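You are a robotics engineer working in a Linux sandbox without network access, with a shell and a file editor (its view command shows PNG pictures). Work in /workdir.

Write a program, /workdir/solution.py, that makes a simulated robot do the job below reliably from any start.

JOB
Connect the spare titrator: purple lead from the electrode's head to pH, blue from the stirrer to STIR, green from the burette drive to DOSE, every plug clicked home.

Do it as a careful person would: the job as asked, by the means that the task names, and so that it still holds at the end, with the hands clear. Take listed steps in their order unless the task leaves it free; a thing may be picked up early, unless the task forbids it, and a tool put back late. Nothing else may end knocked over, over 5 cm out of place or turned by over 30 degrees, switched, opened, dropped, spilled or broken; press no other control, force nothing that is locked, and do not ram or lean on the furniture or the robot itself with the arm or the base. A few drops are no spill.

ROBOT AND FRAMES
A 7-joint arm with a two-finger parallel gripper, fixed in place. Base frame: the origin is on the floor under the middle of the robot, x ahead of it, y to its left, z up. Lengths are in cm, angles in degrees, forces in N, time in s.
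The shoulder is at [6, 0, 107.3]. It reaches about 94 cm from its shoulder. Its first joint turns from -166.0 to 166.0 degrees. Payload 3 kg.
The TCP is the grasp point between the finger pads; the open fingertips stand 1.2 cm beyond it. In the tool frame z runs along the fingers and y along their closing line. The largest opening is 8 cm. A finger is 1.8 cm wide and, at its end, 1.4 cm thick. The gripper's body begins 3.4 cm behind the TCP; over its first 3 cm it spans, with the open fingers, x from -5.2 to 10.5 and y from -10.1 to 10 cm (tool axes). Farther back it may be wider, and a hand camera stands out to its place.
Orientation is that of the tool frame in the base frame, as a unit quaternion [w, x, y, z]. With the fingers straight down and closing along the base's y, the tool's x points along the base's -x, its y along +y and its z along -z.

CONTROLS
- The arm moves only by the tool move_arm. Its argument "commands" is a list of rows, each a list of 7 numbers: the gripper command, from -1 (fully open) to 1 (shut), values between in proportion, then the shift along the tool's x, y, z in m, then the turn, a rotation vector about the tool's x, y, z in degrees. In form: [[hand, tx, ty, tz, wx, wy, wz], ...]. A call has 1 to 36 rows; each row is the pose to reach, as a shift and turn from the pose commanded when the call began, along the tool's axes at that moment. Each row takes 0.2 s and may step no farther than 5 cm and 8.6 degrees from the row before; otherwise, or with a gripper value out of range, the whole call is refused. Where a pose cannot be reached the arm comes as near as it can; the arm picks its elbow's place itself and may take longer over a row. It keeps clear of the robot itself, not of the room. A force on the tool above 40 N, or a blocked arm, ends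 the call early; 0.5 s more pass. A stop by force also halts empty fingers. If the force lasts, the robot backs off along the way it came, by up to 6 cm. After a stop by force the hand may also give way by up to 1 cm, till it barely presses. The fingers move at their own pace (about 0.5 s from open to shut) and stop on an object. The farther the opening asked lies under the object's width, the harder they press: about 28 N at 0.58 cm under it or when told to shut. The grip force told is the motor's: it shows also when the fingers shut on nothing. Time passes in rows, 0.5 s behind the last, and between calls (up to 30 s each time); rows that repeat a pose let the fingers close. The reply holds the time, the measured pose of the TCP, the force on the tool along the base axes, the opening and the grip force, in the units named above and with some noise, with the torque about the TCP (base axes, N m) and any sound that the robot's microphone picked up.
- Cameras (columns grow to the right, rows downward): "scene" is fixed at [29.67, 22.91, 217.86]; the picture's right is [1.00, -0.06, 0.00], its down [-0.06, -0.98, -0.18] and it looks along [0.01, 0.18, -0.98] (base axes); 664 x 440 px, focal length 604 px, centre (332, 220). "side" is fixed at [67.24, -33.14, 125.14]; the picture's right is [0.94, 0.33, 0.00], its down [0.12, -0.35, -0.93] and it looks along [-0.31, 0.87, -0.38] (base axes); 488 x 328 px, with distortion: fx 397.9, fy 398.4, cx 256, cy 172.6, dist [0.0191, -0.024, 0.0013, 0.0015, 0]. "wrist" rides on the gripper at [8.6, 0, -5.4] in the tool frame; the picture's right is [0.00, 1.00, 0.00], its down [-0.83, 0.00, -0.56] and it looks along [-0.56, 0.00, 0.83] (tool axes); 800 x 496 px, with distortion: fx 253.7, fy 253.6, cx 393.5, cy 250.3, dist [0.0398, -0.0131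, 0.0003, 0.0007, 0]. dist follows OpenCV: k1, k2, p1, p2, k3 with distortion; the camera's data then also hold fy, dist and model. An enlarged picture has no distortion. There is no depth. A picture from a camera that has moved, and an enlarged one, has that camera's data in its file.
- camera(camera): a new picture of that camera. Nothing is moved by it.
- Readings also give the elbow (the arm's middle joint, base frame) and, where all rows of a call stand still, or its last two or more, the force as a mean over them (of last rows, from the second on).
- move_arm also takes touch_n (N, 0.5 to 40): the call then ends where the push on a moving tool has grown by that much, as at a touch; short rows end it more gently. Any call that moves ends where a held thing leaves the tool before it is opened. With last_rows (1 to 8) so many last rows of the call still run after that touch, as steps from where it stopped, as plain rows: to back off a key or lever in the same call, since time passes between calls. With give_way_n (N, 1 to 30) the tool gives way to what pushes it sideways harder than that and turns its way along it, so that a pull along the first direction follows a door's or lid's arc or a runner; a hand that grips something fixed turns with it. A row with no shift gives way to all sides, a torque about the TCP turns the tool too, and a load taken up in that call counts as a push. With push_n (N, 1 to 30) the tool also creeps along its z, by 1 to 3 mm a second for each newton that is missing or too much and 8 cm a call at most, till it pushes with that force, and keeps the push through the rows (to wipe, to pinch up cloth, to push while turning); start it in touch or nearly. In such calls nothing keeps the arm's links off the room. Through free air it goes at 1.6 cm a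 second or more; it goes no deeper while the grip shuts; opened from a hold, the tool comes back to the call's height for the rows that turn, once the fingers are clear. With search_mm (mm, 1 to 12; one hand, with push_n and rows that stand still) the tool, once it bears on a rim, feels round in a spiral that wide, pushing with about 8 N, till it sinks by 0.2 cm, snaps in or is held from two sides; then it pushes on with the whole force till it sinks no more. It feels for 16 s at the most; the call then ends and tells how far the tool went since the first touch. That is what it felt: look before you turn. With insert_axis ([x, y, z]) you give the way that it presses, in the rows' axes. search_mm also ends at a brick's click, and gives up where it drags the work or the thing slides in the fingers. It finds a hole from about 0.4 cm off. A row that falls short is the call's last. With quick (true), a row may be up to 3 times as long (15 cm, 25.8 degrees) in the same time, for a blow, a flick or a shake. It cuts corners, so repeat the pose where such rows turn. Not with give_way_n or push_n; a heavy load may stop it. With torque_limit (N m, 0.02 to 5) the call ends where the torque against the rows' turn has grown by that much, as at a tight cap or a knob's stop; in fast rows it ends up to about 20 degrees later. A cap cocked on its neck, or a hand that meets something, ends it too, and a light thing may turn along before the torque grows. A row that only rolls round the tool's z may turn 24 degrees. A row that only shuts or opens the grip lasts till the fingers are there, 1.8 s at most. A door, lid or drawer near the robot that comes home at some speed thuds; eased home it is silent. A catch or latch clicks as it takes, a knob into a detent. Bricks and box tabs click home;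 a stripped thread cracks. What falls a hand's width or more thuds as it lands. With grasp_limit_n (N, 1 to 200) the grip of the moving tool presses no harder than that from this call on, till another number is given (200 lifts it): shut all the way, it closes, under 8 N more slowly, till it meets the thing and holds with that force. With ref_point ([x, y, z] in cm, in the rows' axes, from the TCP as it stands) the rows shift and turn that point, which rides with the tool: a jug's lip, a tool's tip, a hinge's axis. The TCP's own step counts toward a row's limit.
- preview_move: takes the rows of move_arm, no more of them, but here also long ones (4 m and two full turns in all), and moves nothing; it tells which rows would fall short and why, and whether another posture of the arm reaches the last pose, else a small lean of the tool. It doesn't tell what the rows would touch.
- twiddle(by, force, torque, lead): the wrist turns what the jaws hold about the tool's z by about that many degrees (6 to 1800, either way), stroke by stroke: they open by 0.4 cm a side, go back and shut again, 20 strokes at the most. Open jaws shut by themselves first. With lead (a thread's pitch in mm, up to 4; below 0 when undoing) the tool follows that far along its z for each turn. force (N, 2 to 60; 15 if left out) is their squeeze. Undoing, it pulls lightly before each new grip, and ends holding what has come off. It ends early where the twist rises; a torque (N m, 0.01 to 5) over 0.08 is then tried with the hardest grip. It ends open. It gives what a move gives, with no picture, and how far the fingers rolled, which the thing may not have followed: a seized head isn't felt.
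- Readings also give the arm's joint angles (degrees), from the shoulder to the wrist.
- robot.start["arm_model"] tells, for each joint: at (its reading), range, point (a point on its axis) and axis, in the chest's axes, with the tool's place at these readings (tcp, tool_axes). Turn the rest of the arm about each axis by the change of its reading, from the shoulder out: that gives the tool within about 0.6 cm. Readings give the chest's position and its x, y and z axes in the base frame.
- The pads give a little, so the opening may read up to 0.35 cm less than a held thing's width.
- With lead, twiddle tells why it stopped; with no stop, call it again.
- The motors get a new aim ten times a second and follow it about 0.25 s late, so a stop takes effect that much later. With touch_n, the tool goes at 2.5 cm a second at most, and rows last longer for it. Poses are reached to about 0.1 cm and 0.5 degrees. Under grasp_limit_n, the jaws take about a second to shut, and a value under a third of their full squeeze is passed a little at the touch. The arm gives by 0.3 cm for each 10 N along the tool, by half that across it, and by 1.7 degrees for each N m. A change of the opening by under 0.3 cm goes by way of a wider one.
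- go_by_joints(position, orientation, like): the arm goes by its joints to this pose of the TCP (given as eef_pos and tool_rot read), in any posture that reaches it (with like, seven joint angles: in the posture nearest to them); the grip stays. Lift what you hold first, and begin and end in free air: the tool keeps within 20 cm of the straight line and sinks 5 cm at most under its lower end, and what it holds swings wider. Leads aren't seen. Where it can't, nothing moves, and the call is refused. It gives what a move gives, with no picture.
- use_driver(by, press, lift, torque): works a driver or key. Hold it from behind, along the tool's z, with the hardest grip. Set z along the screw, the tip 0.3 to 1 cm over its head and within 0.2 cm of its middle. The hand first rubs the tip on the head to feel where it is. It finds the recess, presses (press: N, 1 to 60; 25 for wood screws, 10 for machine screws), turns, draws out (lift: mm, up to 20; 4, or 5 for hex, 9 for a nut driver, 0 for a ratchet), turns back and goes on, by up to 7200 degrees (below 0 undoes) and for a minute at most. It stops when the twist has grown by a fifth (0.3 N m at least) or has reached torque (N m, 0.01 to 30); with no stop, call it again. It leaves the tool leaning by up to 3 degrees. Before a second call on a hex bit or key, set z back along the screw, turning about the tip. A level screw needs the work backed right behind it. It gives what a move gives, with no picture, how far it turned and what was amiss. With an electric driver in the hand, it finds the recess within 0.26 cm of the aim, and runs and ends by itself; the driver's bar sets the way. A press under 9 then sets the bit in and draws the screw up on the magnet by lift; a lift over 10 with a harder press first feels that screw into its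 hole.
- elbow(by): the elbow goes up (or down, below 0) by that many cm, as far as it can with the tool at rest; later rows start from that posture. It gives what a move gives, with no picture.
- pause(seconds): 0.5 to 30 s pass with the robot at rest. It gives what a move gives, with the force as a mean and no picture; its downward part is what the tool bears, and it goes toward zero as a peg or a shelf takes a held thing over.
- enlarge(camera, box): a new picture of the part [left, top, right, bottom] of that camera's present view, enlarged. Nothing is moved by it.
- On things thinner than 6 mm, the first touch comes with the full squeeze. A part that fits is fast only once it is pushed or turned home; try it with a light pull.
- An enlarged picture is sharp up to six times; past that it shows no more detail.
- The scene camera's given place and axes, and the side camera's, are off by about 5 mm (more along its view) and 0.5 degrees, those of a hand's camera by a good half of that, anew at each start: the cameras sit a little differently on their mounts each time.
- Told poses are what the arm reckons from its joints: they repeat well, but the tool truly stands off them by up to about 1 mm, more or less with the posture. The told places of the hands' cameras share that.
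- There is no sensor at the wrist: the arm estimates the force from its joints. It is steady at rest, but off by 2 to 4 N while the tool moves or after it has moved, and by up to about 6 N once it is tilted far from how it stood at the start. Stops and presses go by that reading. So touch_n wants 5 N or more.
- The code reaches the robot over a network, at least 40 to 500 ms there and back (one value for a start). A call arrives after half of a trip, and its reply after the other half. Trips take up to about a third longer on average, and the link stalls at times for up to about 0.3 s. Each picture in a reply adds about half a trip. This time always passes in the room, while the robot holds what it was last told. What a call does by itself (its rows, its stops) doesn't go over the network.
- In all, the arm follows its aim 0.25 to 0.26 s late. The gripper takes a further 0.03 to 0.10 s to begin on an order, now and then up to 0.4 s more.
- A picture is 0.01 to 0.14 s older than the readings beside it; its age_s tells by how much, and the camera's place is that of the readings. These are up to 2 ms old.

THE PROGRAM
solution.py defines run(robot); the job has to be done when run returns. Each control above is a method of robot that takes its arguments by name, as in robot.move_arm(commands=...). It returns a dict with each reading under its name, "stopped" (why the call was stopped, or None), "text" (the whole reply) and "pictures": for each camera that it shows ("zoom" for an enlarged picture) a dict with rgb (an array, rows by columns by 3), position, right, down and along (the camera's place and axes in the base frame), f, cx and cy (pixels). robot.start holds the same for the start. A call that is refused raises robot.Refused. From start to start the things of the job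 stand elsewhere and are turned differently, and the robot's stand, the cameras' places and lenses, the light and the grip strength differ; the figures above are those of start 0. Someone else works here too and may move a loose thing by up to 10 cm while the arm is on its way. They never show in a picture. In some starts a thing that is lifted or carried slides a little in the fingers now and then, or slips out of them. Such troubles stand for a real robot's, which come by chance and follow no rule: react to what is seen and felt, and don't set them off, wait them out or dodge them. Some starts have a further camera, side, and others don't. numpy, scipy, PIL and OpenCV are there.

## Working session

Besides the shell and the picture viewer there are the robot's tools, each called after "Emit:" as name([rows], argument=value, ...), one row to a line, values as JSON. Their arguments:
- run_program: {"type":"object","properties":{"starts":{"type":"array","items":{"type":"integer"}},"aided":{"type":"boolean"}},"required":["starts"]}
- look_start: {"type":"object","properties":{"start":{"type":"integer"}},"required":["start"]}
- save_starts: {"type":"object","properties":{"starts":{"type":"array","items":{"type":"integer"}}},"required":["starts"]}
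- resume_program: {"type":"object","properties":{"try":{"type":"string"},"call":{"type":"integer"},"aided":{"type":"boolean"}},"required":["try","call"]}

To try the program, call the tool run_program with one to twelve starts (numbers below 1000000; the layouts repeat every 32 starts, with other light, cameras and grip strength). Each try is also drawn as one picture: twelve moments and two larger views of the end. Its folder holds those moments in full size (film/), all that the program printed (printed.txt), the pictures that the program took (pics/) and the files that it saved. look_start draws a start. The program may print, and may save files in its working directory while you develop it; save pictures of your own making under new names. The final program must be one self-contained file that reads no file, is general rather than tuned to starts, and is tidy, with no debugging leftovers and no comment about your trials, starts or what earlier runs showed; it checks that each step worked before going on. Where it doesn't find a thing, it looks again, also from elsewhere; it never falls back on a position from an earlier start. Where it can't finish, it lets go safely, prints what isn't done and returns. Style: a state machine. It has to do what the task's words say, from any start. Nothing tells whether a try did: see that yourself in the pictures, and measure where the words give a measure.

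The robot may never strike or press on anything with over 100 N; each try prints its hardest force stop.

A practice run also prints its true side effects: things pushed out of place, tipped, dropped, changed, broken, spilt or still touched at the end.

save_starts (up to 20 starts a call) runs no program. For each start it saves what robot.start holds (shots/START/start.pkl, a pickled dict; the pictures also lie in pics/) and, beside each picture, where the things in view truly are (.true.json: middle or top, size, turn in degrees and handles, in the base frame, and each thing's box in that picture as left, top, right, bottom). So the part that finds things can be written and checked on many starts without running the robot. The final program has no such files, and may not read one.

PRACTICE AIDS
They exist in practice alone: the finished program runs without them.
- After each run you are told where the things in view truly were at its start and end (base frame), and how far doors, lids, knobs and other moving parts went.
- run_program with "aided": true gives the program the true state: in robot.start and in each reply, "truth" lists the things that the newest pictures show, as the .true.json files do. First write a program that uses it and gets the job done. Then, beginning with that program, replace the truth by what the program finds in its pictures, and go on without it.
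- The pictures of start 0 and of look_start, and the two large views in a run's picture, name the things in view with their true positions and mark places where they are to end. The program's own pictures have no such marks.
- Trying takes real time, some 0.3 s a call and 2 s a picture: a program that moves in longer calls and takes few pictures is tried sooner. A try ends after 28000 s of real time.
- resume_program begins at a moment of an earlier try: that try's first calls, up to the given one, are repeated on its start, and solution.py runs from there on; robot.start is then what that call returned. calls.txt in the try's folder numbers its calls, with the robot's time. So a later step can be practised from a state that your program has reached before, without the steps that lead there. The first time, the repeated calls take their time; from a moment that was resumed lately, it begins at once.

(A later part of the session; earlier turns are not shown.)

```bash
cd /workdir && sed -n 1,270p src/80_job.py
```

```text
# ---------------------------------------------------------------- the job

LOOKOUT_HEIGHT, CARRY_HEIGHT, HOIST_HEIGHT = 27.0, 15.0, 33.0
AIM = Pose([-2.3, 0, 4.2])         # where a held plug waits, seen from its socket, so that both show clearly
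TRIES_PER_TURN, ROUNDS = 8, 2      # the two sockets of a lead get two turns each in a round
TRIES_PER_SOCKET = 2 * TRIES_PER_TURN
MOST_MISSES, MOST_RESCUES, MOST_REFUSALS = 2, 6, 4
SWIVELS = (0, 40, -40)             # the postures that are tried, by how far the elbow stands to the side
HOME_GAPS = (0.06, 0.10, 0.14)     # the widest seen gap that counts as none: at first, and after each further push
SAG_GAP = 0.035                    # how much more is seen at a level plug, which sags under its cable


class Job:
    """The state machine. Each state is a method that returns the next one."""

    def __init__(self, robot):
        self.arm = Arm(robot)
        self.titrator = self.bench = None
        self.socket = None                            # the socket in hand
        self.view, self.plugs = None, []              # the last look over the bench, and the loose plugs in it
        self.plug = None                              # the plug in hand
        self.taboo = None                             # if it is only to be moved: the cells where it mustn't be laid
        self.close_view = None                        # the close look down on it
        self.held = None                              # the held plug's pose in the tool frame
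        self.stroke = None                            # the stroke for raking or towing a cable
        self.mouth = self.home = None                 # the socket as seen from close by; the hand with the plug in it
        self.raked, self.last_try = [], 0             # where this turn's rakes began; the try with which it ends
        self.fumbles, self.misses = 0, 0              # failed grasps in this turn; failed pushes with this grasp
        self.rescues = 0                              # how often a plug was to be taken from the bench's edge
        self.rounds, self.refusals, self.swivels = 1, 0, itertools.cycle(SWIVELS)
        self.unchecked, self.inspected = [], False    # sockets to be looked at; whether nothing changed since all were

    def run(self):
        state = self.search
        while state:
            try:
                state = state()
            except self.arm.robot.Refused as refusal:
                print("A call was refused:", refusal)
                self.refusals += 1
                state = self.report if state == self.finish else self.recover

    # -- helpers

    def moving_points(self):
        """Points on the hand and on the nose of the plug that it holds."""
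        points = hand_points(self.arm.asked_opening)
        return np.vstack([points, self.held([[1.5, 0, 0], [0, 0, -0.8]])]) if self.held else points

    def travel(self, goal, floor):
        """Takes the hand to a pose, round whatever stands in the way and in whichever posture reaches it."""
        arm = self.arm
        for swivel in (*SWIVELS, None):
            if arm.move(*plan_route(self.bench, arm.tool, goal, self.moving_points(), floor)):
                return True
            if arm.stopped or swivel is None:
                return False
            self.change_posture(swivel)

    def change_posture(self, swivel):
        """Backs the hand out into free air and gives the arm another posture there."""
        arm, bench = self.arm, self.bench
        for axis, least in ((UP, 9), (-bench.frame.R[:, 0], 15), (UP, 22)):
            arm.move(arm.tool.shifted(max(least - np.dot(arm.tool.p - bench.frame.p, axis), 0) * axis))
        arm.change_posture(hand_at(bench.frame, 16, 0.7 * bench.side(arm.tool), 24 if self.held else 30, 0), swivel)

    def go_to_lookout(self, side, out=10.0):
        self.travel(hand_at(self.bench.frame, out, side, LOOKOUT_HEIGHT, 0), LOOKOUT_HEIGHT - 3)

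    def holds_plug(self):
        return abs(self.arm.opening - SHAPES[self.plug.colour].width + 0.03) < 0.17

    def has_grip(self):
        """Whether the plug in hand is held well enough: squarely for its socket, or anyhow if it is only moved."""
        return self.holds_plug() if self.taboo is None else self.arm.opening > 0.5

    def way_left(self):
        """How far the hand still has to go along the socket to bring its plug home."""
        return np.dot(self.home.p - self.arm.tool.p, self.mouth.R[:, 0])

    def let_go(self):
        self.arm.set_opening(min(max(SHAPES[self.plug.colour].width, self.arm.opening) + 1.5, 8))
        self.held = None

    def come_over(self, pose, floor):
        """Brings the hand close over a pose, keeping off the devices on the way down."""
        return self.travel(pose.shifted(2.5 * UP - self.bench.frame.R[:, 0]), floor)

    def twin(self, socket):
        """The socket for the other end of the same lead."""
        return next(other for other in self.bench.sockets if other.colour == socket.colour and other is not socket)

    def open_sockets(self):
        """The sockets that are still to be tried. An upright one has to wait for its lead's other end."""
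        return [socket for socket in self.bench.sockets if not socket.plugged and socket.tries < TRIES_PER_SOCKET
                and (self.twin(socket).plugged or not socket.upright)]

    def plug_for(self, socket):
        """The loose plug that serves a socket, or None. A lead's left end serves its left socket."""
        bench, twin = self.bench, self.twin(socket)
        plugs = sorted((p for p in self.plugs if p.colour == socket.colour), key=lambda p: bench.side(p.pose))
        left = bench.side(socket.pose) > bench.side(twin.pose)
        if len(plugs) == 2:
            return plugs[int(left)]
        return plugs[0] if plugs and (twin.plugged or (bench.heading(plugs[0].pose) > 0) == left) else None

    def others(self):
        return [plug for plug in self.plugs if plug is not self.plug]

    def grip(self, margin, cables=None, way=None):
        """How to take the plug in hand, for its socket or to move it; in the given way, if there is one."""
        ways = ways_to_plug_in(self.socket.lean, self.socket.upright) if self.taboo is None else WAYS_TO_MOVE
        heights = self.bench.heights(margin, self.others())
        return plan_grip(self.bench, heights, self.plug, [way] if way else ways, cables)

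    def spot(self, held):
        return plan_spot(self.bench, self.view, self.plug, self.others(), self.taboo, held)

    def tow_of(self, colour, lead):
        """How to tow a traced lead, or None; also while the lead in hand can still be anchored by its other end."""
        twin = self.twin(self.socket)
        if twin in self.open_sockets() and twin.tries < TRIES_PER_TURN:
            return None
        anchored = any(socket.plugged for socket in self.bench.sockets if socket.colour == colour)
        return plan_tow(self.bench, self.view, colour, lead, self.plugs, anchored)

    def draw_out(self):
        """The state that moves the plug in hand by its cable, or None. Raking goes first, until it has failed twice."""
        bench, view, plug = self.bench, self.view, self.plug
        rakes = [(self.rake, partial(plan_rake, bench, view, plug, self.others(), self.raked, margin))
                 for margin in (0.15, -0.15)]
        lead = bench.trace_lead(view, plug.colour, plug.pose, LEAD_LENGTH)
        tows = [(self.tow, partial(self.tow_of, plug.colour, lead))]
        for state, plan in rakes + tows if len(self.raked) < 2 else tows + rakes:
            self.stroke = plan()
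            if self.stroke:
                return state
        return None

    def lead_from_twin(self, socket):
        """A socket's lead as far as it can be followed from its other plug, beginning where it is lost."""
        twin = self.twin(socket)
        plug = twin if twin.plugged and not twin.upright else self.plug_for(twin)
        return self.bench.trace_lead(self.view, socket.colour, plug.pose, LEAD_LENGTH)[::-1] if plug else []

    def can_shift(self, plug, taboo):
        """Whether a plug can be picked up and laid on a better spot; makes it the plug in hand."""
        self.plug, self.taboo = plug, taboo
        grip = self.grip(0.3)
        return bool(grip and self.spot(grip.pose.inverse() * grip.aligned))

    def make_room(self, plug, taboo):
        """The state that brings a plug out to where it can be taken, or first another out of its way; or None."""
        chart, zone = self.bench.chart, elbow_room(self.bench, plug)
        if self.can_shift(plug, taboo):
            return self.measure
        for other in self.others():
            further_out = self.bench.out(other.middle) > self.bench.out(plug.middle)
            state = further_out and zone[chart.cells(other.middle)] and self.make_room(other, chart.grown(zone, 2))
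            if state:
                return state
        self.plug = plug
        return self.draw_out()

    def gap(self, socket):
        """The gap between a socket and its plug, as seen from where the hand is; None where no plug is seen."""
        view = self.arm.zoom(socket.pose(PLUG_ENDS), 1.0)
        mouth = refit_socket(view, socket)
        plug = fit_seated_plug(view, socket.colour, mouth)
        return plug and -mouth.local(plug.p)[0] - SHAPES[socket.colour].bevel / 2

    # -- states

    def search(self):
        """Looks round from high up for the titrator's row of sockets."""
        arm, height = self.arm, self.arm.tool.p[2]
        for bearing, reach, lean in ((20, 42, 5), (0, 48, 15), (45, 48, 15), (-30, 46, 10), (75, 46, 10),
                                     (20, 55, 0), (20, 35, 25), (-60, 46, 10)):
            arm.move(Pose([0, 0, height], level_axes(bearing)) * Pose([reach, 0, 0], hand_axes(lean)))
            view = arm.look()
            learn_optics(view)
            self.titrator = find_titrator(view)
            if self.titrator:
                return self.survey
        return self.finish

    def survey(self):
        """Measures the devices, the electrode's head and the bench from several sides."""
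        arm, frame = self.arm, self.titrator.shifted(-SOCKET_HEIGHT * UP)
        for shift in (0, -5, 4):
            views = []
            for side, heading in ((-14, -10), (14, 10)):
                arm.move(hand_at(frame, 10, side + shift, LOOKOUT_HEIGHT, 0, heading))
                views.append(arm.look())
            faces = {"titrator": self.titrator, "stirrer": find_device(views, self.titrator, "blue"),
                     "drive": find_device(views, self.titrator, "green")}
            head = faces["stirrer"] and find_head(views[-1], faces["stirrer"])
            if not (head and faces["drive"]):
                continue
            heads = [arm.zoom(head([1, 0, 0]), 2.5)]
            arm.move(hand_at(frame, 7, frame.local(head.p)[1] + 9 + shift / 2, LOOKOUT_HEIGHT - 3, 0, -35))
            views.append(arm.look())
            heads.append(arm.zoom(head([1, 0, 0]), 2.5))
            arm.move(hand_at(frame, 14, 12, 22, 12), hand_at(frame, 12, shift / 2, 13, 22))
            close = [arm.look()] + [arm.zoom(face([[0, y, 0] for y in FACES[name].values()]), 3.0)
                                    for name, face in faces.items()]
            faces, seen = fit_faces(views + close, faces)
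            head = fit_head(heads, head)
            if head and min(seen.values()) >= 2:
                self.bench = Bench(faces, head, views)
                return self.choose
            arm.move(hand_at(frame, 12, 0, LOOKOUT_HEIGHT, 0))
        return self.finish

    def choose(self):
        """Takes up the first lead that still has an open socket; where one end is stuck, the other gets a turn."""
        if self.arm.heard("pop"):
            self.unchecked = [socket for socket in self.bench.sockets if socket.plugged]
        if self.unchecked:
            return self.check
        if not self.open_sockets():
            return self.inspect
        turn = lambda socket: socket.tries // TRIES_PER_TURN
        self.socket = min(self.open_sockets(), key=lambda socket: (list(HUES).index(socket.colour), turn(socket)))
        self.last_try, self.raked, self.fumbles = (turn(self.socket) + 1) * TRIES_PER_TURN, [], 0
        return self.locate

    def locate(self):
        """Looks for the socket's plug, from as many places as it takes, and sees what has to be done to take it."""
        bench, socket = self.bench, self.socket
        if self.arm.cramped:
            return self.unwind
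        if socket.tries >= self.last_try:
            return self.choose
        socket.tries += 1
        here, followed, blind_tow = np.clip(bench.side(self.arm.tool), -14, 14), 0, None
        for side in [here] + sorted((-26, -9, 9, 28), key=lambda side: abs(side - here)):
            self.go_to_lookout(side)
            self.view = self.arm.look()
            bench.note_clutter(self.view)
            self.plugs = [plug for colour in HUES for plug in bench.find_plugs(self.view, colour)]
            wanted = self.plug_for(socket)
            for plug in self.plugs if self.rescues < MOST_RESCUES else []:
                at_edge = bench.inland[bench.chart.cells(plug.middle)] < SAFE_INLAND
                if at_edge and plug is not wanted and self.can_shift(plug, ~bench.top):
                    self.rescues, socket.tries = self.rescues + 1, socket.tries - 1
                    return self.measure
            if wanted:
                self.plug, self.taboo = wanted, None
                state = self.measure if self.grip(0.3) else self.make_room(wanted, bench.chart.around(wanted.middle, 2))
                if state:
                    return state
                continue
            lead = self.lead_from_twin(socket)
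            stroke = len(lead) > followed and self.tow_of(socket.colour, lead)
            if stroke:
                followed, blind_tow = len(lead), stroke
        if blind_tow:
            self.stroke, socket.tries = blind_tow, socket.tries + 1
            return self.tow
        socket.tries = self.last_try
        return self.choose

    def unwind(self):
        """Takes up another posture, where the last one didn't let the hand reach a pose."""
        self.change_posture(next(self.swivels))
        return self.locate

    def rake(self):
        """Draws a lead away from the devices with the fingertips, to make room for the hand."""
```

```bash
cd /workdir && sed -n 271,520p src/80_job.py
```

```text
        arm = self.arm
        arm.asked_opening, start, end, wary = self.stroke
        self.raked.append(start)
        if self.come_over(start, 20):
            if arm.lower(start):
                arm.drag(start, end, wary)
            arm.move(arm.tool * Pose([-0.3, 0, -0.5]), arm.tool.shifted(5 * UP))
        return self.locate

    def tow(self):
        """Pinches a plug's cable and draws the plug out from where the fingers can't get at it."""
        arm = self.arm
        arm.asked_opening, start, end, wary = self.stroke
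        if self.come_over(start, 0):
            arm.lower(start)
            arm.set_opening(0.0)
            arm.drag(start.shifted(TOW_LIFT * UP), end.shifted(TOW_LIFT * UP), wary)
            arm.move(arm.tool.shifted((0.5 - TOW_LIFT) * UP), step=1.0)
            arm.set_opening(TOW_RELEASE)
            arm.move(arm.tool.shifted(5 * UP))
        return self.locate

    def measure(self):
        """Looks down on the plug from close by, to see where it lies now and whether it lies free."""
        arm, bench, plug, grip = self.arm, self.bench, self.plug, self.grip(0.3)
        arm.asked_opening = grip.opening
        over = Pose(plug.middle + 19 * UP, level_axes(grip.aligned.heading) @ hand_axes(5))
        if not self.travel(over.shifted(max(6 - bench.out(over.p), 0) * -bench.frame.R[:, 0]), 22):
            return self.locate
        self.close_view = arm.zoom(plug.pose(PLUG_ENDS), 2.0)
        plug.pose, seen = fit_lying_plug([self.close_view], plug.colour, plug.pose)
        if seen < 0.35:
            return self.locate
        if self.taboo is None and (lies_covered(self.close_view, plug.colour, plug.pose) or not self.grip(0.15)):
            if not self.can_shift(plug, bench.chart.around(plug.middle, 3.3)):
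                self.taboo = None
        return self.grasp

    def grasp(self):
        """Comes down over the plug, sees from behind how high and level it lies, and takes it."""
        arm, plug = self.arm, self.plug
        cables = self.bench.cables(self.close_view, plug)
        grip = self.grip(0.15, cables)
        if not grip:
            return self.draw_out() or self.locate
        arm.asked_opening = grip.opening
        if not self.come_over(grip.pose, 0):
            return self.locate
        views = [self.close_view, arm.zoom(plug.pose(PLUG_ENDS), 2.0)]
        for fit in (fit_lying_plug, fit_raised_plug):
            pose, seen = fit(views, plug.colour, plug.pose)
            if seen > 0.5:
                plug.pose = pose
                grip = self.grip(-0.15, cables, grip.way) or grip
                break
        arm.asked_opening = grip.opening
        if not arm.lower(grip.pose):
            return self.fumble
        if grip.way.skew:
            arm.shut_gently()
        else:
            arm.set_opening(0.0)
        if not self.has_grip():
            return self.fumble
        crosswise = arm.opening > SHAPES[plug.colour].width + 1.0
        self.held, self.misses = arm.tool.inverse() * (plug.pose if crosswise else grip.aligned), 0
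        if self.taboo is None:
            pitch = np.degrees(np.arctan2(-self.held.R[2, 0], self.held.R[0, 0]))
            self.held = Pose(self.held.p * [1, 0, 1], rotation([0, pitch, 0]))
        return self.lift

    def lift(self):
        """Lifts the plug over the other leads, and makes sure that it has come along."""
        self.arm.move(self.arm.tool.shifted(2 * UP), step=1.0)
        if not self.has_grip():
            return self.fumble
        return self.carry if self.taboo is None else self.lay_down

    def fumble(self):
        """Lets go after a failed grasp. After every second one, the plug is moved by its cable."""
        self.let_go()
        self.arm.move(self.arm.tool.shifted(5 * UP))
        self.fumbles += 1
        return (self.fumbles % 2 == 0 and self.draw_out()) or self.locate

    def lay_down(self):
        """Lays the held plug on a better spot, or back where it was."""
        arm, goal = self.arm, (self.spot(self.held) or self.plug.pose) * self.held.inverse()
        over = goal.shifted(2 * UP)
        shift = arm.tool.p[2] < over.p[2] + 4 and plan_shift(self.bench, arm.tool, over, self.moving_points())
        if (shift and arm.move(*shift, step=1.0, turn=5)) or self.travel(over, 0):
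            arm.lower(goal.shifted(0.1 * UP))
        self.let_go()
        arm.move(arm.tool.shifted(5 * UP), step=1.5)
        return self.locate

    def carry(self):
        """Brings the plug before its socket; one for the electrode goes high first, so that other leads slide off."""
        arm, bench = self.arm, self.bench
        if self.socket.upright and arm.tool.p[2] < bench.frame.p[2] + CARRY_HEIGHT:
            side = bench.side(self.socket.pose) / 2
            self.travel(hand_at(bench.frame, 12, side, HOIST_HEIGHT, self.socket.lean, bench.heading(arm.tool)), 0)
        arrived = self.travel(self.socket.pose * AIM * self.held.inverse(), CARRY_HEIGHT)
        if not self.holds_plug():
            self.let_go()
            return self.locate
        return self.aim if arrived else self.put_down

    def aim(self):
        """Sees how the plug now sits in the fingers, and sets its pin before the hole."""
        arm, socket = self.arm, self.socket
        plug = arm.tool * self.held
        plug = fit_held_plug(arm.zoom(plug([[0, 0, 0], BODY_REAR]), 1.5), socket.colour, plug) or plug
        self.held, self.mouth = arm.tool.inverse() * plug, refit_socket(arm.zoom(socket.pose.p, 1.8), socket)
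        for tilt, room in ((0, 0.4), (2, 0.4), (4, 0.15)):
            home = self.mouth * Pose([0, 0, 0], level_axes(0, -tilt)) * self.held.inverse()
            if socket.lean < 29 or self.mouth.local(home(HAND_FRONT))[:, 0].max() < -room:
                break
        else:
            return self.put_down
        self.home = home
        arm.heard("snap")
        before = home.shifted(-(SHAPES[socket.colour].pin + 0.35) * self.mouth.R[:, 0])
        arm.move(before.shifted(-0.5 * self.mouth.R[:, 0]), before, step=1.5)
        if not self.holds_plug():
            self.let_go()
            return self.locate
        return self.insert if arm.reached(before, 0.45) else self.back_off

    def insert(self):
        """Slides the pin in, feeling for the hole if it meets the rim, and pushes the plug until it clicks."""
        arm, axis, pin = self.arm, self.mouth.R[:, 0], SHAPES[self.socket.colour].pin
        if self.way_left() > 0.7:
            arm.move(arm.tool.shifted((self.way_left() - 0.55) * axis), step=0.25, touch_n=9)
        if self.holds_plug() and self.way_left() > pin - 0.2:
            arm.feel_in(axis, 20, 4 + 2 * self.misses)
        if self.holds_plug() and self.way_left() < pin - 0.2 and "snap" not in arm.sounds:
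            arm.press(arm.tool.shifted((self.way_left() + 0.8) * axis), 22 + 4 * self.misses, 0.12)
        perhaps_home = self.way_left() < 0.45 and (self.socket.pushes or self.misses == MOST_MISSES)
        if arm.heard("snap") or perhaps_home or not self.holds_plug():
            return self.release
        return self.back_off

    def back_off(self):
        """Draws a plug that didn't go in away from its socket, to aim it anew or else to take it anew."""
        arm, pin = self.arm, SHAPES[self.socket.colour].pin
        arm.move(arm.tool.shifted(min(self.way_left() - pin - 1.0, 0) * self.mouth.R[:, 0]), step=0.3)
        if arm.cramped:
            self.change_posture(next(self.swivels))
        self.misses += 1
        return self.carry if self.misses <= MOST_MISSES else self.put_down

    def release(self):
        """Lets go of the plug and draws the fingers off it."""
        self.let_go()
        self.arm.move(self.arm.tool.shifted(self.socket.pose.R @ [-0.5, 0, 5.5]))
        self.socket.plugged, self.inspected = True, False
        self.unchecked = [self.socket]
        return self.choose

    def check(self):
        """Looks across a socket, from further places if need be, to see that its plug is in and leaves no gap."""
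        bench = self.bench
        socket = self.socket = self.unchecked.pop(0)
        side, gaps = bench.side(socket.pose), []
        away = 1.0 if side > 12 else -1.0
        widest = HOME_GAPS[min(socket.pushes, len(HOME_GAPS) - 1)] + (0 if socket.upright else SAG_GAP)
        for shift in (0, 2, -2) if socket.upright else (9 * away, -7 * away, 0):
            self.go_to_lookout(side + shift, 10.0 if socket.upright else 4.0)
            gap = self.gap(socket)
            gaps += [] if gap is None else [gap]
            if gaps and np.median(gaps) < widest:
                return self.choose
        socket.plugged = False
        if not gaps:
            return self.choose
        self.plug = Loose(socket.colour, socket.pose * Pose([-np.median(gaps), 0, 0]))
        return self.regrip

    def regrip(self):
        """Takes hold of a plug that sticks in its socket without being home."""
        arm, socket = self.arm, self.socket
        socket.tries += 3
        pose = grasp_of(self.plug.pose, socket.colour, socket.lean + 2, GRASP_BACK + 0.1)
        arm.asked_opening = SHAPES[socket.colour].width + 1.5
        if socket.tries < TRIES_PER_SOCKET and self.travel(pose.shifted(socket.pose.R @ [-0.5, 0, 5.5]), 22):
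            arm.move(pose, step=0.6, touch_n=10)
            arm.set_opening(0.0)
            if not self.holds_plug():
                return self.release
            socket.pushes += 1
            self.held = arm.tool.inverse() * self.plug.pose
            self.mouth, self.home, self.misses = socket.pose, socket.pose * self.held.inverse(), 0
            return self.insert
        return self.choose

    def put_down(self):
        """Has a plug that must be taken anew laid before its socket."""
        bench = self.bench
        self.plug.pose, self.taboo = bench.frame * Pose([-8, bench.side(self.socket.pose), 0.65]), ~bench.top
        return self.lay_down

    def inspect(self):
        """Has every plug looked at once more, since the last one was handled."""
        if self.inspected:
            if self.rounds == ROUNDS or all(socket.plugged for socket in self.bench.sockets):
                return self.finish
            self.rounds += 1
            for socket in self.bench.sockets:
                socket.tries = 0
            return self.choose
        self.inspected = True
        plugged = [socket for socket in self.bench.sockets if socket.plugged]
        self.unchecked = sorted(plugged, key=lambda socket: self.bench.side(socket.pose))
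        return self.choose

    def recover(self):
        """Goes on after a refused call, first laying down what is held."""
        if self.bench is None or self.refusals > MOST_REFUSALS:
            return self.finish
        return self.put_down if self.held else self.choose

    def finish(self):
        """Leaves the hand empty and clear of everything."""
        if self.held:
            self.let_go()
        if self.bench:
            self.go_to_lookout(-8)
        return self.report

    def report(self):
        """Tells what isn't done."""
        if self.bench is None:
            print("Not done: the devices and their sockets weren't found, so no lead is connected.")
            return None
        for socket in self.bench.sockets:
            if not socket.plugged:
                print(f"Not done: the {socket.colour} lead isn't home in {socket.name}.")
        return None


def run(robot):
    Job(robot).run()
```

Emit:
run_program(starts=[235,236,237,238,239,240,241,243])

```text
start 235: the program ran to its end; ended at 567 s after 383 calls; force stops 0; side effects: none; picture: runs/064_start235/film.png
truly, at the start (base frame, cm): green lead middle [44.3, 1.4, 74.3]; green plug middle [42.8, 23.8, 74.6], turned 3.0 degrees; green plug middle [45.3, -21.1, 74.6], turned -177.0 degrees; blue lead middle [55.0, 12.0, 74.3]; blue plug middle [61.0, 33.8, 74.7], turned -16.0 degrees; blue plug middle [48.5, -9.8, 74.7], turned 164.0 degrees; purple lead middle [55.8, -2.6, 74.3]; purple plug middle [57.3, 21.9, 74.7], turned -3.0 degrees; purple plug middle [53.9, -27.0, 74.7], turned 176.0 degrees
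truly, at the end (base frame, cm): green lead middle [47.1, -8.2, 75.9]; green plug middle [50.6, -3.8, 75.3], turned -115.0 degrees; green plug middle [58.7, -21.5, 79.0], turned -91.0 degrees; blue lead middle [48.4, 10.6, 76.6]; blue plug middle [59.0, 23.5, 79.0], turned -89.0 degrees; blue plug middle [59.0, 1.0, 79.0], turned -90.0 degrees; purple lead middle [59.4, 16.4, 83.6]; purple plug middle [65.8, 23.4, 94.6], turned -1.0 degrees; purple plug middle [58.8, 6.0, 78.9], turned -90.0 degrees; green case middle [47.3, -43.0, 74.8], turned -96.0 degrees; tin middle [55.8, -43.0, 74.8], turned -75.0 degrees
truly, parts that move: mailer left inner wall turns from 90 (shut) to 0 (open) degrees: 0 at the start, 0 to 0 on the way, 0 at the end; mailer left outer wall turns from 90 (shut) to 0 (open) degrees: 0 at the start, 0 to 0 on the way, 0 at the end; mailer left back ear turns from 90 (shut) to 0 (open) degrees: 0 at the start, 0 to 0 on the way, 0 at the end; mailer left front ear turns from 90 (shut) to 0 (open) degrees: -0 at the start, -0 to -0 on the way, -0 at the end; mailer left wall top turns from 90 (shut) to 0 (open) degrees: 0 at the start, 0 to 0 on the way, 0 at the end
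Not done: the green lead isn't home in DOSE.
 | pH@15 mvp@27 OK | head@52 mvp@63 OK | rrer@92 rakb@94 rakb@101 rakb@108 OK | STIR@135 OK | rive@156 OK | DOSE@177 loc mea gra lif car aim putg@190 layg@190 loc mea loc mea loc mea gra fum loc mea loc mea loc mea loc mea loc | DOSE@230 loc mea loc mea loc mea loc mea loc mea loc mea loc mea loc mea loc ins che che che regp@272 ins(#276 touch) rel che ins che che che che che ins | DOSE@292 loc mea gra fum loc mea loc mea loc mea loc mea loc mea loc mea loc mea loc | DOSE@331 loc mea gra fum loc mea gra fum rakg@353 loc mea loc mea loc mea loc mea loc mea loc mea loc ins fin rep cpu 60 MB 434 plugged [1, 1, 1, 1, 1, 0]

start 236: the program ran to its end; ended at 281 s after 192 calls; force stops 0; side effects: none; picture: runs/064_start236/film.png
truly, at the start (base frame, cm): green lead middle [43.5, 34.4, 74.3]; green plug middle [28.1, 50.7, 74.6], turned 43.0 degrees; green plug middle [58.5, 17.7, 74.6], turned -137.0 degrees; blue lead middle [39.6, 54.6, 74.3]; blue plug middle [20.7, 67.0, 74.7], turned 56.0 degrees; blue plug middle [58.4, 41.8, 74.7], turned -124.0 degrees; purple lead middle [45.8, 40.5, 74.3]; purple plug middle [29.9, 59.1, 74.7], turned 40.0 degrees; purple plug middle [61.3, 21.6, 74.7], turned -140.0 degrees
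truly, at the end (base frame, cm): green lead middle [48.3, 34.5, 76.3]; green plug middle [51.4, 45.8, 79.0], turned -45.0 degrees; green plug middle [63.8, 33.4, 79.0], turned -45.0 degrees; blue lead middle [35.2, 48.6, 76.5]; blue plug middle [32.1, 65.4, 79.0], turned -45.0 degrees; blue plug middle [48.1, 49.5, 79.0], turned -45.0 degrees; purple lead middle [37.2, 62.2, 85.8]; purple plug middle [37.0, 70.2, 94.5], turned -50.0 degrees; purple plug middle [44.3, 52.8, 78.9], turned -45.0 degrees; green case middle [70.9, 10.1, 74.8], turned -51.0 degrees; tin middle [76.9, 16.1, 74.8], turned -30.0 degrees
truly, parts that move: mailer left inner wall turns from 90 (shut) to 0 (open) degrees: 0 at the start, 0 to 0 on the way, 0 at the end; mailer left outer wall turns from 90 (shut) to 0 (open) degrees: 0 at the start, 0 to 0 on the way, 0 at the end; mailer left back ear turns from 90 (shut) to 0 (open) degrees: 0 at the start, 0 to 0 on the way, 0 at the end; mailer left front ear turns from 90 (shut) to 0 (open) degrees: -0 at the start, -0 to -0 on the way, -0 at the end; mailer left wall top turns from 90 (shut) to 0 (open) degrees: 0 at the start, 0 to 0 on the way, 0 at the end
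 | pH@15 OK | head@36 mvp@47 OK | rrer@75 mvb@85 OK | STIR@110 rakb@112 OK | rive@138 OK | DOSE@158 OK END cpu 25 MB 426 plugged [1, 1, 1, 1, 1, 1]

start 237: the program ran to its end; ended at 310 s after 194 calls; force stops 0; side effects: none; picture: runs/064_start237/film.png
truly, at the start (base frame, cm): green lead middle [39.9, 38.3, 74.3]; green plug middle [22.8, 52.8, 74.6], turned 49.0 degrees; green plug middle [56.9, 23.6, 74.6], turned -131.0 degrees; blue lead middle [31.9, 48.0, 74.3]; blue plug middle [13.3, 61.0, 74.7], turned 54.0 degrees; blue plug middle [50.1, 34.4, 74.7], turned -126.0 degrees; purple lead middle [38.5, 53.3, 74.3]; purple plug middle [19.1, 68.2, 74.7], turned 52.0 degrees; purple plug middle [57.5, 37.9, 74.7], turned -128.0 degrees; white flask middle [65.6, 3.6, 74.9], turned -37.0 degrees; green case middle [70.9, 10.1, 74.8], turned -51.0 degrees
truly, at the end (base frame, cm): green lead middle [48.3, 34.6, 76.4]; green plug middle [51.5, 45.8, 79.0], turned -45.0 degrees; green plug middle [63.8, 33.4, 79.0], turned -45.0 degrees; blue lead middle [35.3, 48.5, 76.6]; blue plug middle [32.2, 65.4, 79.0], turned -44.0 degrees; blue plug middle [48.1, 49.5, 79.0], turned -45.0 degrees; purple lead middle [37.5, 61.7, 86.1]; purple plug middle [37.0, 70.2, 94.5], turned -115.0 degrees; purple plug middle [44.4, 52.9, 78.9], turned -45.0 degrees; green case middle [70.9, 10.1, 74.8], turned -51.0 degrees; tin middle [76.9, 16.1, 74.8], turned -30.0 degrees
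truly, parts that move: mailer left inner wall turns from 90 (shut) to 0 (open) degrees: 0 at the start, 0 to 0 on the way, 0 at the end; mailer left wall top turns from 90 (shut) to 0 (open) degrees: 0 at the start, 0 to 0 on the way, 0 at the end; mailer left outer wall turns from 90 (shut) to 0 (open) degrees: 0 at the start, 0 to 0 on the way, 0 at the end; mailer left front ear turns from 90 (shut) to 0 (open) degrees: -0 at the start, -0 to -0 on the way, -0 at the end; mailer left back ear turns from 90 (shut) to 0 (open) degrees: 0 at the start, 0 to 0 on the way, 0 at the end
 | pH@15 mvb@25 rakp@32 mvp@48 OK | head@73 OK | rrer@97 OK | STIR@118 OK | rive@139 OK | DOSE@160 OK END cpu 26 MB 426 plugged [1, 1, 1, 1, 1, 1]

start 238: the program ran to its end; ended at 286 s after 196 calls; force stops 0; side effects: none; picture: runs/064_start238/film.png
truly, at the start (base frame, cm): green lead middle [44.5, 5.9, 74.3]; green plug middle [42.3, 27.8, 74.6], turned 16.0 degrees; green plug middle [42.7, -16.5, 74.6], turned 174.0 degrees; blue lead middle [48.5, 22.0, 74.4]; blue plug middle [48.9, 44.4, 74.7], turned 9.0 degrees; blue plug middle [46.5, -0.5, 74.7], turned -178.0 degrees; purple lead middle [51.7, 13.8, 74.3]; purple plug middle [46.1, 37.6, 74.7], turned 15.0 degrees; purple plug middle [56.3, -10.2, 74.7], turned -168.0 degrees; white flask middle [38.9, -33.8, 74.9], turned -82.0 degrees; green case middle [47.3, -33.0, 74.8], turned -96.0 degrees; tin middle [55.8, -33.0, 74.8], turned -75.0 degrees
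truly, at the end (base frame, cm): green lead middle [47.4, -2.9, 76.4]; green plug middle [58.7, 6.0, 78.9], turned -90.0 degrees; green plug middle [58.7, -11.5, 79.0], turned -90.0 degrees; blue lead middle [50.5, 21.3, 77.6]; blue plug middle [59.0, 33.5, 79.0], turned 89.0 degrees; blue plug middle [59.0, 11.0, 79.0], turned 92.0 degrees; purple lead middle [58.3, 26.8, 85.8]; purple plug middle [65.8, 33.5, 94.5], turned -135.0 degrees; purple plug middle [58.8, 16.0, 78.9], turned -90.0 degrees; green case middle [47.3, -33.0, 74.8], turned -96.0 degrees; tin middle [55.8, -33.0, 74.8], turned -75.0 degrees
truly, parts that move: mailer left inner wall turns from 90 (shut) to 0 (open) degrees: 0 at the start, 0 to 0 on the way, 0 at the end; mailer left wall top turns from 90 (shut) to 0 (open) degrees: 0 at the start, 0 to 0 on the way, 0 at the end; mailer left outer wall turns from 90 (shut) to 0 (open) degrees: 0 at the start, 0 to 0 on the way, 0 at the end; mailer left front ear turns from 90 (shut) to 0 (open) degrees: -0 at the start, -0 to -0 on the way, -0 at the end; mailer left back ear turns from 90 (shut) to 0 (open) degrees: 0 at the start, 0 to 0 on the way, 0 at the end
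 | pH@15 mvp@26 OK | head@52 loc mea gra lif car aim ins(#69 touch) bac car aim INS rel che(#80 short;JOINTS) | rrer@84 mvb@94 OK | STIR@120 OK | rive@141 OK | DOSE@162 OK END cpu 25 MB 426 plugged [1, 1, 1, 1, 1, 1]

start 239: the program ran to its end; ended at 312 s after 207 calls; force stops 0; side effects: none; picture: runs/064_start239/film.png
truly, at the start (base frame, cm): green lead middle [29.6, 30.7, 74.3]; green plug middle [14.1, 47.0, 74.6], turned 43.0 degrees; green plug middle [44.8, 14.2, 74.6], turned -137.0 degrees; blue lead middle [28.4, 40.6, 74.3]; blue plug middle [11.3, 55.5, 74.7], turned 48.0 degrees; blue plug middle [45.2, 25.4, 74.7], turned -132.0 degrees; purple lead middle [42.4, 36.5, 74.3]; purple plug middle [26.0, 54.7, 74.7], turned 41.0 degrees; purple plug middle [58.3, 17.9, 74.7], turned -139.0 degrees; square titrant bottle middle [7.6, 69.2, 78.4], turned -45.0 degrees; head thumb nut middle [0.9, 63.9, 74.8], turned -45.0 degrees; head thumb nut middle [-3.3, 68.1, 74.8], turned -45.0 degrees
truly, at the end (base frame, cm): green lead middle [41.2, 27.6, 76.3]; green plug middle [44.4, 38.7, 79.0], turned -45.0 degrees; green plug middle [56.7, 26.3, 79.0], turned -45.0 degrees; blue lead middle [28.1, 41.5, 76.4]; blue plug middle [25.1, 58.3, 79.0], turned -45.0 degrees; blue plug middle [41.0, 42.4, 79.0], turned -45.0 degrees; purple lead middle [31.2, 51.8, 85.5]; purple plug middle [29.9, 63.1, 94.5], turned 47.0 degrees; purple plug middle [37.3, 45.8, 79.0], turned -45.0 degrees; green case middle [63.9, 3.0, 74.8], turned -51.0 degrees; tin middle [69.9, 9.1, 74.8], turned -30.0 degrees
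truly, parts that move: mailer left inner wall turns from 90 (shut) to 0 (open) degrees: 0 at the start, 0 to 0 on the way, 0 at the end; mailer left wall top turns from 90 (shut) to 0 (open) degrees: 0 at the start, 0 to 0 on the way, 0 at the end; mailer left outer wall turns from 90 (shut) to 0 (open) degrees: 0 at the start, 0 to 0 on the way, 0 at the end; mailer left front ear turns from 90 (shut) to 0 (open) degrees: -0 at the start, -0 to -0 on the way, -0 at the end; mailer left back ear turns from 90 (shut) to 0 (open) degrees: 0 at the start, 0 to 0 on the way, 0 at the end
 | pH@15 mvg@25 mvp@42 OK | head@69 mvp@81 OK | rrer@110 OK | STIR@131 OK | rive@152 OK | DOSE@173 OK END cpu 26 MB 426 plugged [1, 1, 1, 1, 1, 1]

start 240: the program ran to its end; ended at 274 s after 193 calls; force stops 0; side effects: none; picture: runs/064_start240/film.png
truly, at the start (base frame, cm): green lead middle [48.8, 1.7, 74.3]; green plug middle [48.5, 24.1, 74.6], turned 0.0 degrees; green plug middle [48.7, -20.8, 74.6], turned -180.0 degrees; blue lead middle [62.4, 11.6, 74.3]; blue plug middle [60.8, 34.2, 74.7], turned 11.0 degrees; blue plug middle [61.0, -11.0, 74.7], turned 175.0 degrees; purple lead middle [60.0, 0.0, 74.3]; purple plug middle [58.9, 24.3, 74.7], turned 9.0 degrees; purple plug middle [58.6, -24.4, 74.7], turned 177.0 degrees
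truly, at the end (base frame, cm): green lead middle [52.8, -11.1, 76.6]; green plug middle [63.7, -4.0, 79.0], turned -90.0 degrees; green plug middle [63.7, -21.5, 79.0], turned -90.0 degrees; blue lead middle [55.5, 7.5, 78.2]; blue plug middle [64.0, 23.4, 79.0], turned -88.0 degrees; blue plug middle [64.0, 1.0, 79.0], turned -89.0 degrees; purple lead middle [65.7, 17.9, 85.8]; purple plug middle [70.8, 23.5, 94.5], turned -103.0 degrees; purple plug middle [63.8, 6.0, 79.0], turned -90.0 degrees; green case middle [52.3, -43.0, 74.8], turned -96.0 degrees; tin middle [60.8, -43.0, 74.8], turned -75.0 degrees
truly, parts that move: mailer left inner wall turns from 90 (shut) to 0 (open) degrees: 0 at the start, 0 to 0 on the way, 0 at the end; mailer left wall top turns from 90 (shut) to 0 (open) degrees: 0 at the start, 0 to 0 on the way, 0 at the end; mailer left outer wall turns from 90 (shut) to 0 (open) degrees: 0 at the start, 0 to 0 on the way, 0 at the end; mailer left back ear turns from 90 (shut) to 0 (open) degrees: 0 at the start, 0 to 0 on the way, 0 at the end; mailer left front ear turns from 90 (shut) to 0 (open) degrees: -0 at the start, -0 to -0 on the way, -0 at the end
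 | pH@15 rakp@17 mvp@33 OK | head@58 OK | rrer@82 mvb@92 OK | STIR@117 OK | rive@138 OK | DOSE@159 loc mea gra(#167 touch) lif car aim INS rel che END cpu 26 MB 426 plugged [1, 1, 1, 1, 1, 1]

start 241: the program ran to its end; ended at 343 s after 225 calls; force stops 0; side effects: none; picture: runs/064_start241/film.png
truly, at the start (base frame, cm): green lead middle [29.7, 42.6, 74.3]; green plug middle [12.4, 56.9, 74.6], turned 50.0 degrees; green plug middle [46.8, 28.0, 74.6], turned -130.0 degrees; blue lead middle [27.7, 59.6, 74.3]; blue plug middle [11.1, 74.8, 74.7], turned 48.0 degrees; blue plug middle [44.7, 44.7, 74.7], turned -133.0 degrees; purple lead middle [35.7, 49.3, 74.4]; purple plug middle [21.0, 68.4, 74.7], turned 39.0 degrees; purple plug middle [52.6, 32.1, 74.7], turned -132.0 degrees; white flask middle [54.9, 7.2, 74.9], turned -37.0 degrees; green case middle [60.3, 13.7, 74.8], turned -51.0 degrees
truly, at the end (base frame, cm): green lead middle [37.7, 38.1, 76.4]; green plug middle [40.8, 49.3, 79.0], turned -45.0 degrees; green plug middle [53.2, 36.9, 79.0], turned -45.0 degrees; blue lead middle [24.6, 52.1, 76.5]; blue plug middle [21.5, 68.9, 79.0], turned -45.0 degrees; blue plug middle [37.5, 53.0, 79.0], turned -44.0 degrees; purple lead middle [26.7, 65.1, 86.0]; purple plug middle [26.3, 73.7, 94.5], turned -76.0 degrees; purple plug middle [33.8, 56.4, 79.0], turned -45.0 degrees; green case middle [60.3, 13.7, 74.8], turned -51.0 degrees; tin middle [66.3, 19.7, 74.8], turned -30.0 degrees
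truly, parts that move: mailer left inner wall turns from 90 (shut) to 0 (open) degrees: 0 at the start, 0 to 0 on the way, 0 at the end; mailer left wall top turns from 90 (shut) to 0 (open) degrees: 0 at the start, 0 to 0 on the way, 0 at the end; mailer left outer wall turns from 90 (shut) to 0 (open) degrees: 0 at the start, 0 to 0 on the way, 0 at the end; mailer left front ear turns from 90 (shut) to 0 (open) degrees: -0 at the start, -0 to -0 on the way, -0 at the end; mailer left back ear turns from 90 (shut) to 0 (open) degrees: 0 at the start, 0 to 0 on the way, 0 at the end
 | pH@15 mvp@27 OK | head@52 rakp@54(#57 touch) loc mea gra(#69 the held thing left the tool; the commanded pose is now the me) lif layp@70 OK | rrer@98 rakb@100 mvb@116 OK | STIR@142 rakb@144 OK | rive@171 loc mea gra lif car aim ins(#186 touch;#187 touch;snap) rel che | DOSE@191 loc mea gra(#199 touch) lif car aim INS rel che END cpu 30 MB 426 plugged [1, 1, 1, 1, 1, 1]

start 243: the program ran to its end; ended at 296 s after 202 calls; force stops 0; side effects: none; picture: runs/064_start243/film.png
truly, at the start (base frame, cm): green lead middle [28.2, 39.0, 74.3]; green plug middle [12.2, 54.6, 74.6], turned 45.0 degrees; green plug middle [44.0, 23.0, 74.6], turned -135.0 degrees; blue lead middle [27.1, 55.3, 74.4]; blue plug middle [13.3, 73.3, 74.7], turned 39.0 degrees; blue plug middle [40.1, 36.7, 74.7], turned -138.0 degrees; purple lead middle [26.1, 52.7, 74.3]; purple plug middle [7.0, 67.5, 74.7], turned 45.0 degrees; purple plug middle [46.2, 39.3, 74.7], turned -131.0 degrees
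truly, at the end (base frame, cm): green lead middle [39.1, 35.1, 76.5]; green plug middle [40.8, 49.3, 79.0], turned -45.0 degrees; green plug middle [53.2, 36.9, 78.9], turned -45.0 degrees; blue lead middle [23.6, 56.0, 76.9]; blue plug middle [21.5, 69.0, 79.0], turned 135.0 degrees; blue plug middle [37.5, 53.0, 79.0], turned 135.0 degrees; purple lead middle [27.2, 64.6, 84.6]; purple plug middle [26.4, 73.8, 94.5], turned -50.0 degrees; purple plug middle [33.8, 56.4, 79.0], turned -45.0 degrees; green case middle [60.3, 13.7, 74.8], turned -51.0 degrees; tin middle [66.3, 19.7, 74.8], turned -30.0 degrees
truly, parts that move: mailer left inner wall turns from 90 (shut) to 0 (open) degrees: 0 at the start, 0 to 0 on the way, 0 at the end; mailer left wall top turns from 90 (shut) to 0 (open) degrees: 0 at the start, 0 to 0 on the way, 0 at the end; mailer left outer wall turns from 90 (shut) to 0 (open) degrees: 0 at the start, 0 to 0 on the way, 0 at the end; mailer left front ear turns from 90 (shut) to 0 (open) degrees: -0 at the start, -0 to -0 on the way, -0 at the end; mailer left back ear turns from 90 (shut) to 0 (open) degrees: 0 at the start, 0 to 0 on the way, 0 at the end
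 | pH@15 mvb@25 rakp@32 mvp@48 OK | head@74 OK | rrer@97 rakb@99 OK | STIR@125 OK | rive@147 OK | DOSE@168 OK END cpu 27 MB 426 plugged [1, 1, 1, 1, 1, 1]
```

```bash
cd /workdir && ls runs/064_start235 | head; cat dev/tr.sh; dev/tr.sh 064_start235 177 232 220
```

```text
calls.txt
film
film.png
log.pkl
pics
printed.txt
solution.py
states.pkl
trace.txt
#!/bin/bash
# usage: tr.sh run from to
awk -v a=$2 -v b=$3 '{ if (match($0,/[#@][0-9]+/)) n=substr($0,RSTART+1,RLENGTH-1)+0; if (n>=a && n<=b) print }' /workdir/runs/$1/trace.txt | cut -c1-${4:-150}
choose @177 the burette drive 
locate @177 DOSE 
   #178 t298 move 6 u-14.06 v10.02 z26.93 h-0 F [1, 0, -2] w 3.2 [-96, -43, 74, 137, 46, 65, -50]   
measure @179 DOSE green u13.41 v16.50 z0.65 h89
   #180 t303 move 13 u11.99 v16.50 z19.72 h89 F [1, 1, -2] w 2.3 [-52, -37, 72, 152, 53, 53, -109]   
     fit_lying_plug u13.38 v16.42 z0.65 h87 dip 0.0 seen 0.96
grasp @181 DOSE 
   #182 t305 move 4 u10.73 v17.55 z4.21 h87 F [0, 2, 0] w 2.3 [-104, -32, 120, 151, 95, 53, -152]   
     fit_lying_plug u13.35 v16.40 z0.69 h87 dip 0.9 seen 0.81
   #184 t306 move 1 u10.71 v16.55 z2.97 h87 F [-1, 0, -1] w 2.3 [-106, -35, 123, 148, 97, 54, -152]   
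   #185 t308 move 7 u10.82 v16.51 z1.89 h87 F [0, 1, 2] w 2.3 [-107, -38, 125, 147, 99, 55, -154]   
   #186 t310 move 2 u10.81 v16.51 z1.88 h87 F [0, 2, 3] w 1.6 [-107, -38, 125, 147, 99, 55, -154]   
lift @186 DOSE 
   #187 t311 move 2 u10.83 v16.59 z3.76 h87 F [0, 1, 1] w 1.6 [-105, -33, 122, 149, 96, 53, -152]   
carry @187 DOSE 
   #188 t316 move 18 u-5.01 v4.78 z10.39 h0 F [2, 2, -1] w 1.6 [-110, -39, 116, 140, 114, 26, -89]   
aim @188 DOSE 
     fit_held_plug [0.18, 0.03, 0.24] [0.0, -7.4, 0.1]
     refit_socket [0.01, 0.05, 0.02] [0.0, 0.0, 0.0]
put_down @190 DOSE 
lay_down @190 DOSE 
     plan_spot green u-5.00 v8.00 z0.65 h0 -> u-5.00 v8.00 z0.65 h0
   #191 t318 move 3 u-4.99 v10.59 z3.92 h-1 F [1, 2, 1] w 1.6 [-113, -43, 123, 144, 118, 29, -90]   
   #192 t319 move 1 u-5.00 v10.61 z3.22 h0 F [0, 2, 0] w 1.6 [-114, -45, 124, 144, 118, 30, -90]   
   #193 t321 move 7 u-5.06 v10.60 z2.04 h0 F [2, 0, 1] w 1.6 [-114, -47, 125, 143, 122, 32, -92]   
   #194 t323 move 2 u-5.06 v10.60 z2.04 h0 F [2, 0, 0] w 3.2 [-114, -47, 125, 143, 122, 32, -92]   
   #195 t324 move 4 u-5.00 v10.64 z6.99 h0 F [-1, 2, 0] w 3.2 [-109, -38, 118, 147, 112, 27, -88]   
locate @195 DOSE 
   #196 t327 move 8 u-5.00 v9.99 z26.97 h-0 F [1, 0, -1] w 3.2 [-78, -38, 69, 140, 40, 62, -35]   
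measure @197 DOSE green u-4.73 v5.93 z0.66 h-14
   #198 t329 move 3 u-4.24 v7.33 z19.62 h-14 F [3, 1, 0] w 2.3 [-90, -36, 87, 142, 51, 47, -25]   
     fit_lying_plug u-4.90 v5.98 z0.66 h-17 dip -0.3 seen 0.27
locate @199 DOSE 
   #200 t331 move 3 u-4.27 v10.01 z27.05 h0 F [0, 1, 0] w 2.3 [-77, -38, 69, 140, 40, 62, -34]   
measure @201 DOSE green u-4.84 v5.96 z0.65 h-17
   #202 t334 move 5 u-4.48 v7.46 z19.66 h-17 F [3, 0, 1] w 2.3 [-90, -35, 87, 142, 50, 47, -22]   
     fit_lying_plug u-4.89 v5.93 z0.65 h-16 dip -0.1 seen 0.24
locate @203 DOSE 
   #204 t336 move 5 u-4.44 v9.96 z26.99 h0 F [2, 1, -1] w 2.3 [-77, -36, 68, 140, 39, 61, -34]   
measure @205 DOSE green u-4.41 v5.91 z0.65 h-0
   #206 t338 move 3 u-4.40 v7.42 z19.73 h0 F [1, -1, 2] w 2.3 [-89, -30, 87, 142, 45, 44, -36]   
     fit_lying_plug u-4.73 v5.86 z0.65 h-7 dip 0.2 seen 0.37
grasp @207 DOSE 
   #208 t340 move 4 u-4.41 v9.31 z3.89 h-8 F [1, -1, 1] w 2.3 [-114, -44, 126, 142, 136, 24, -98]   
     fit_lying_plug u-4.74 v6.22 z1.18 h-13 dip 0.2 seen 0.25
     fit_raised_plug u-4.60 v6.25 z1.26 h-8 dip 5.5 seen 0.21
   #210 t344 move 1 u-4.35 v8.44 z2.69 h-7 F [0, -1, 0] w 2.3 [-116, -46, 128, 140, 135, 26, -96]   
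   #211 t346 move 7 u-4.46 v8.43 z1.52 h-7 F [3, 1, 0] w 2.3 [-116, -49, 128, 139, 137, 27, -97]   
   #212 t347 move 2 u-4.48 v8.43 z1.53 h-7 F [2, 1, -1] w 2.03 [-116, -49, 128, 139, 137, 27, -96]   
fumble @212 DOSE 
   #213 t349 move 2 u-4.48 v8.43 z1.54 h-7 F [2, 1, -1] w 3.51 [-116, -49, 128, 139, 137, 27, -96]   
   #214 t350 move 2 u-4.46 v8.51 z6.52 h-7 F [0, -1, 0] w 3.51 [-114, -38, 124, 142, 129, 21, -95]   
locate @214 DOSE 
   #215 t353 move 8 u-4.47 v9.98 z27.03 h-0 F [-1, 1, -2] w 3.51 [-75, -34, 67, 141, 37, 60, -32]   
measure @216 DOSE green u-4.94 v5.93 z0.66 h-15
   #217 t355 move 3 u-4.54 v7.30 z19.71 h-15 F [1, 0, -1] w 2.3 [-89, -30, 87, 142, 45, 43, -20]   
     fit_lying_plug u-5.06 v5.99 z0.65 h-17 dip -0.2 seen 0.27
locate @218 DOSE 
   #219 t357 move 3 u-4.51 v10.02 z27.00 h0 F [2, 0, -1] w 2.3 [-74, -34, 67, 141, 36, 59, -32]   
measure @220 DOSE green u-4.98 v5.84 z0.66 h-16
   #221 t360 move 5 u-4.55 v7.27 z19.60 h-16 F [2, 1, -1] w 2.3 [-89, -28, 87, 143, 44, 42, -19]   
     fit_lying_plug u-5.07 v5.93 z0.66 h-16 dip -0.3 seen 0.31
locate @222 DOSE 
   #223 t362 move 5 u-4.58 v9.98 z26.96 h0 F [1, 1, -2] w 2.3 [-73, -32, 66, 141, 35, 59, -32]   
measure @224 DOSE green u-4.93 v5.89 z0.66 h-15
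   #225 t364 move 3 u-4.52 v7.35 z19.66 h-15 F [2, 1, -1] w 2.3 [-89, -28, 87, 143, 42, 42, -19]   
     fit_lying_plug u-5.07 v5.95 z0.66 h-17 dip -0.5 seen 0.29
locate @226 DOSE 
   #227 t366 move 3 u-4.59 v10.06 z27.04 h0 F [1, 1, -1] w 2.3 [-73, -32, 65, 141, 35, 59, -31]   
measure @228 DOSE green u-5.01 v5.93 z0.66 h-17
   #229 t369 move 5 u-4.55 v7.33 z19.70 h-17 F [2, 2, -2] w 2.3 [-89, -28, 87, 143, 41, 42, -16]   
     fit_lying_plug u-5.16 v5.95 z0.66 h-19 dip -0.5 seen 0.24
locate @230 DOSE 
choose @230 DOSE 
locate @230 DOSE 
   #231 t371 move 5 u-4.59 v10.01 z26.93 h0 F [0, 0, -2] w 2.3 [-72, -31, 65, 141, 34, 58, -31]   
measure @232 DOSE green u-5.01 v5.97 z0.66 h-18
```

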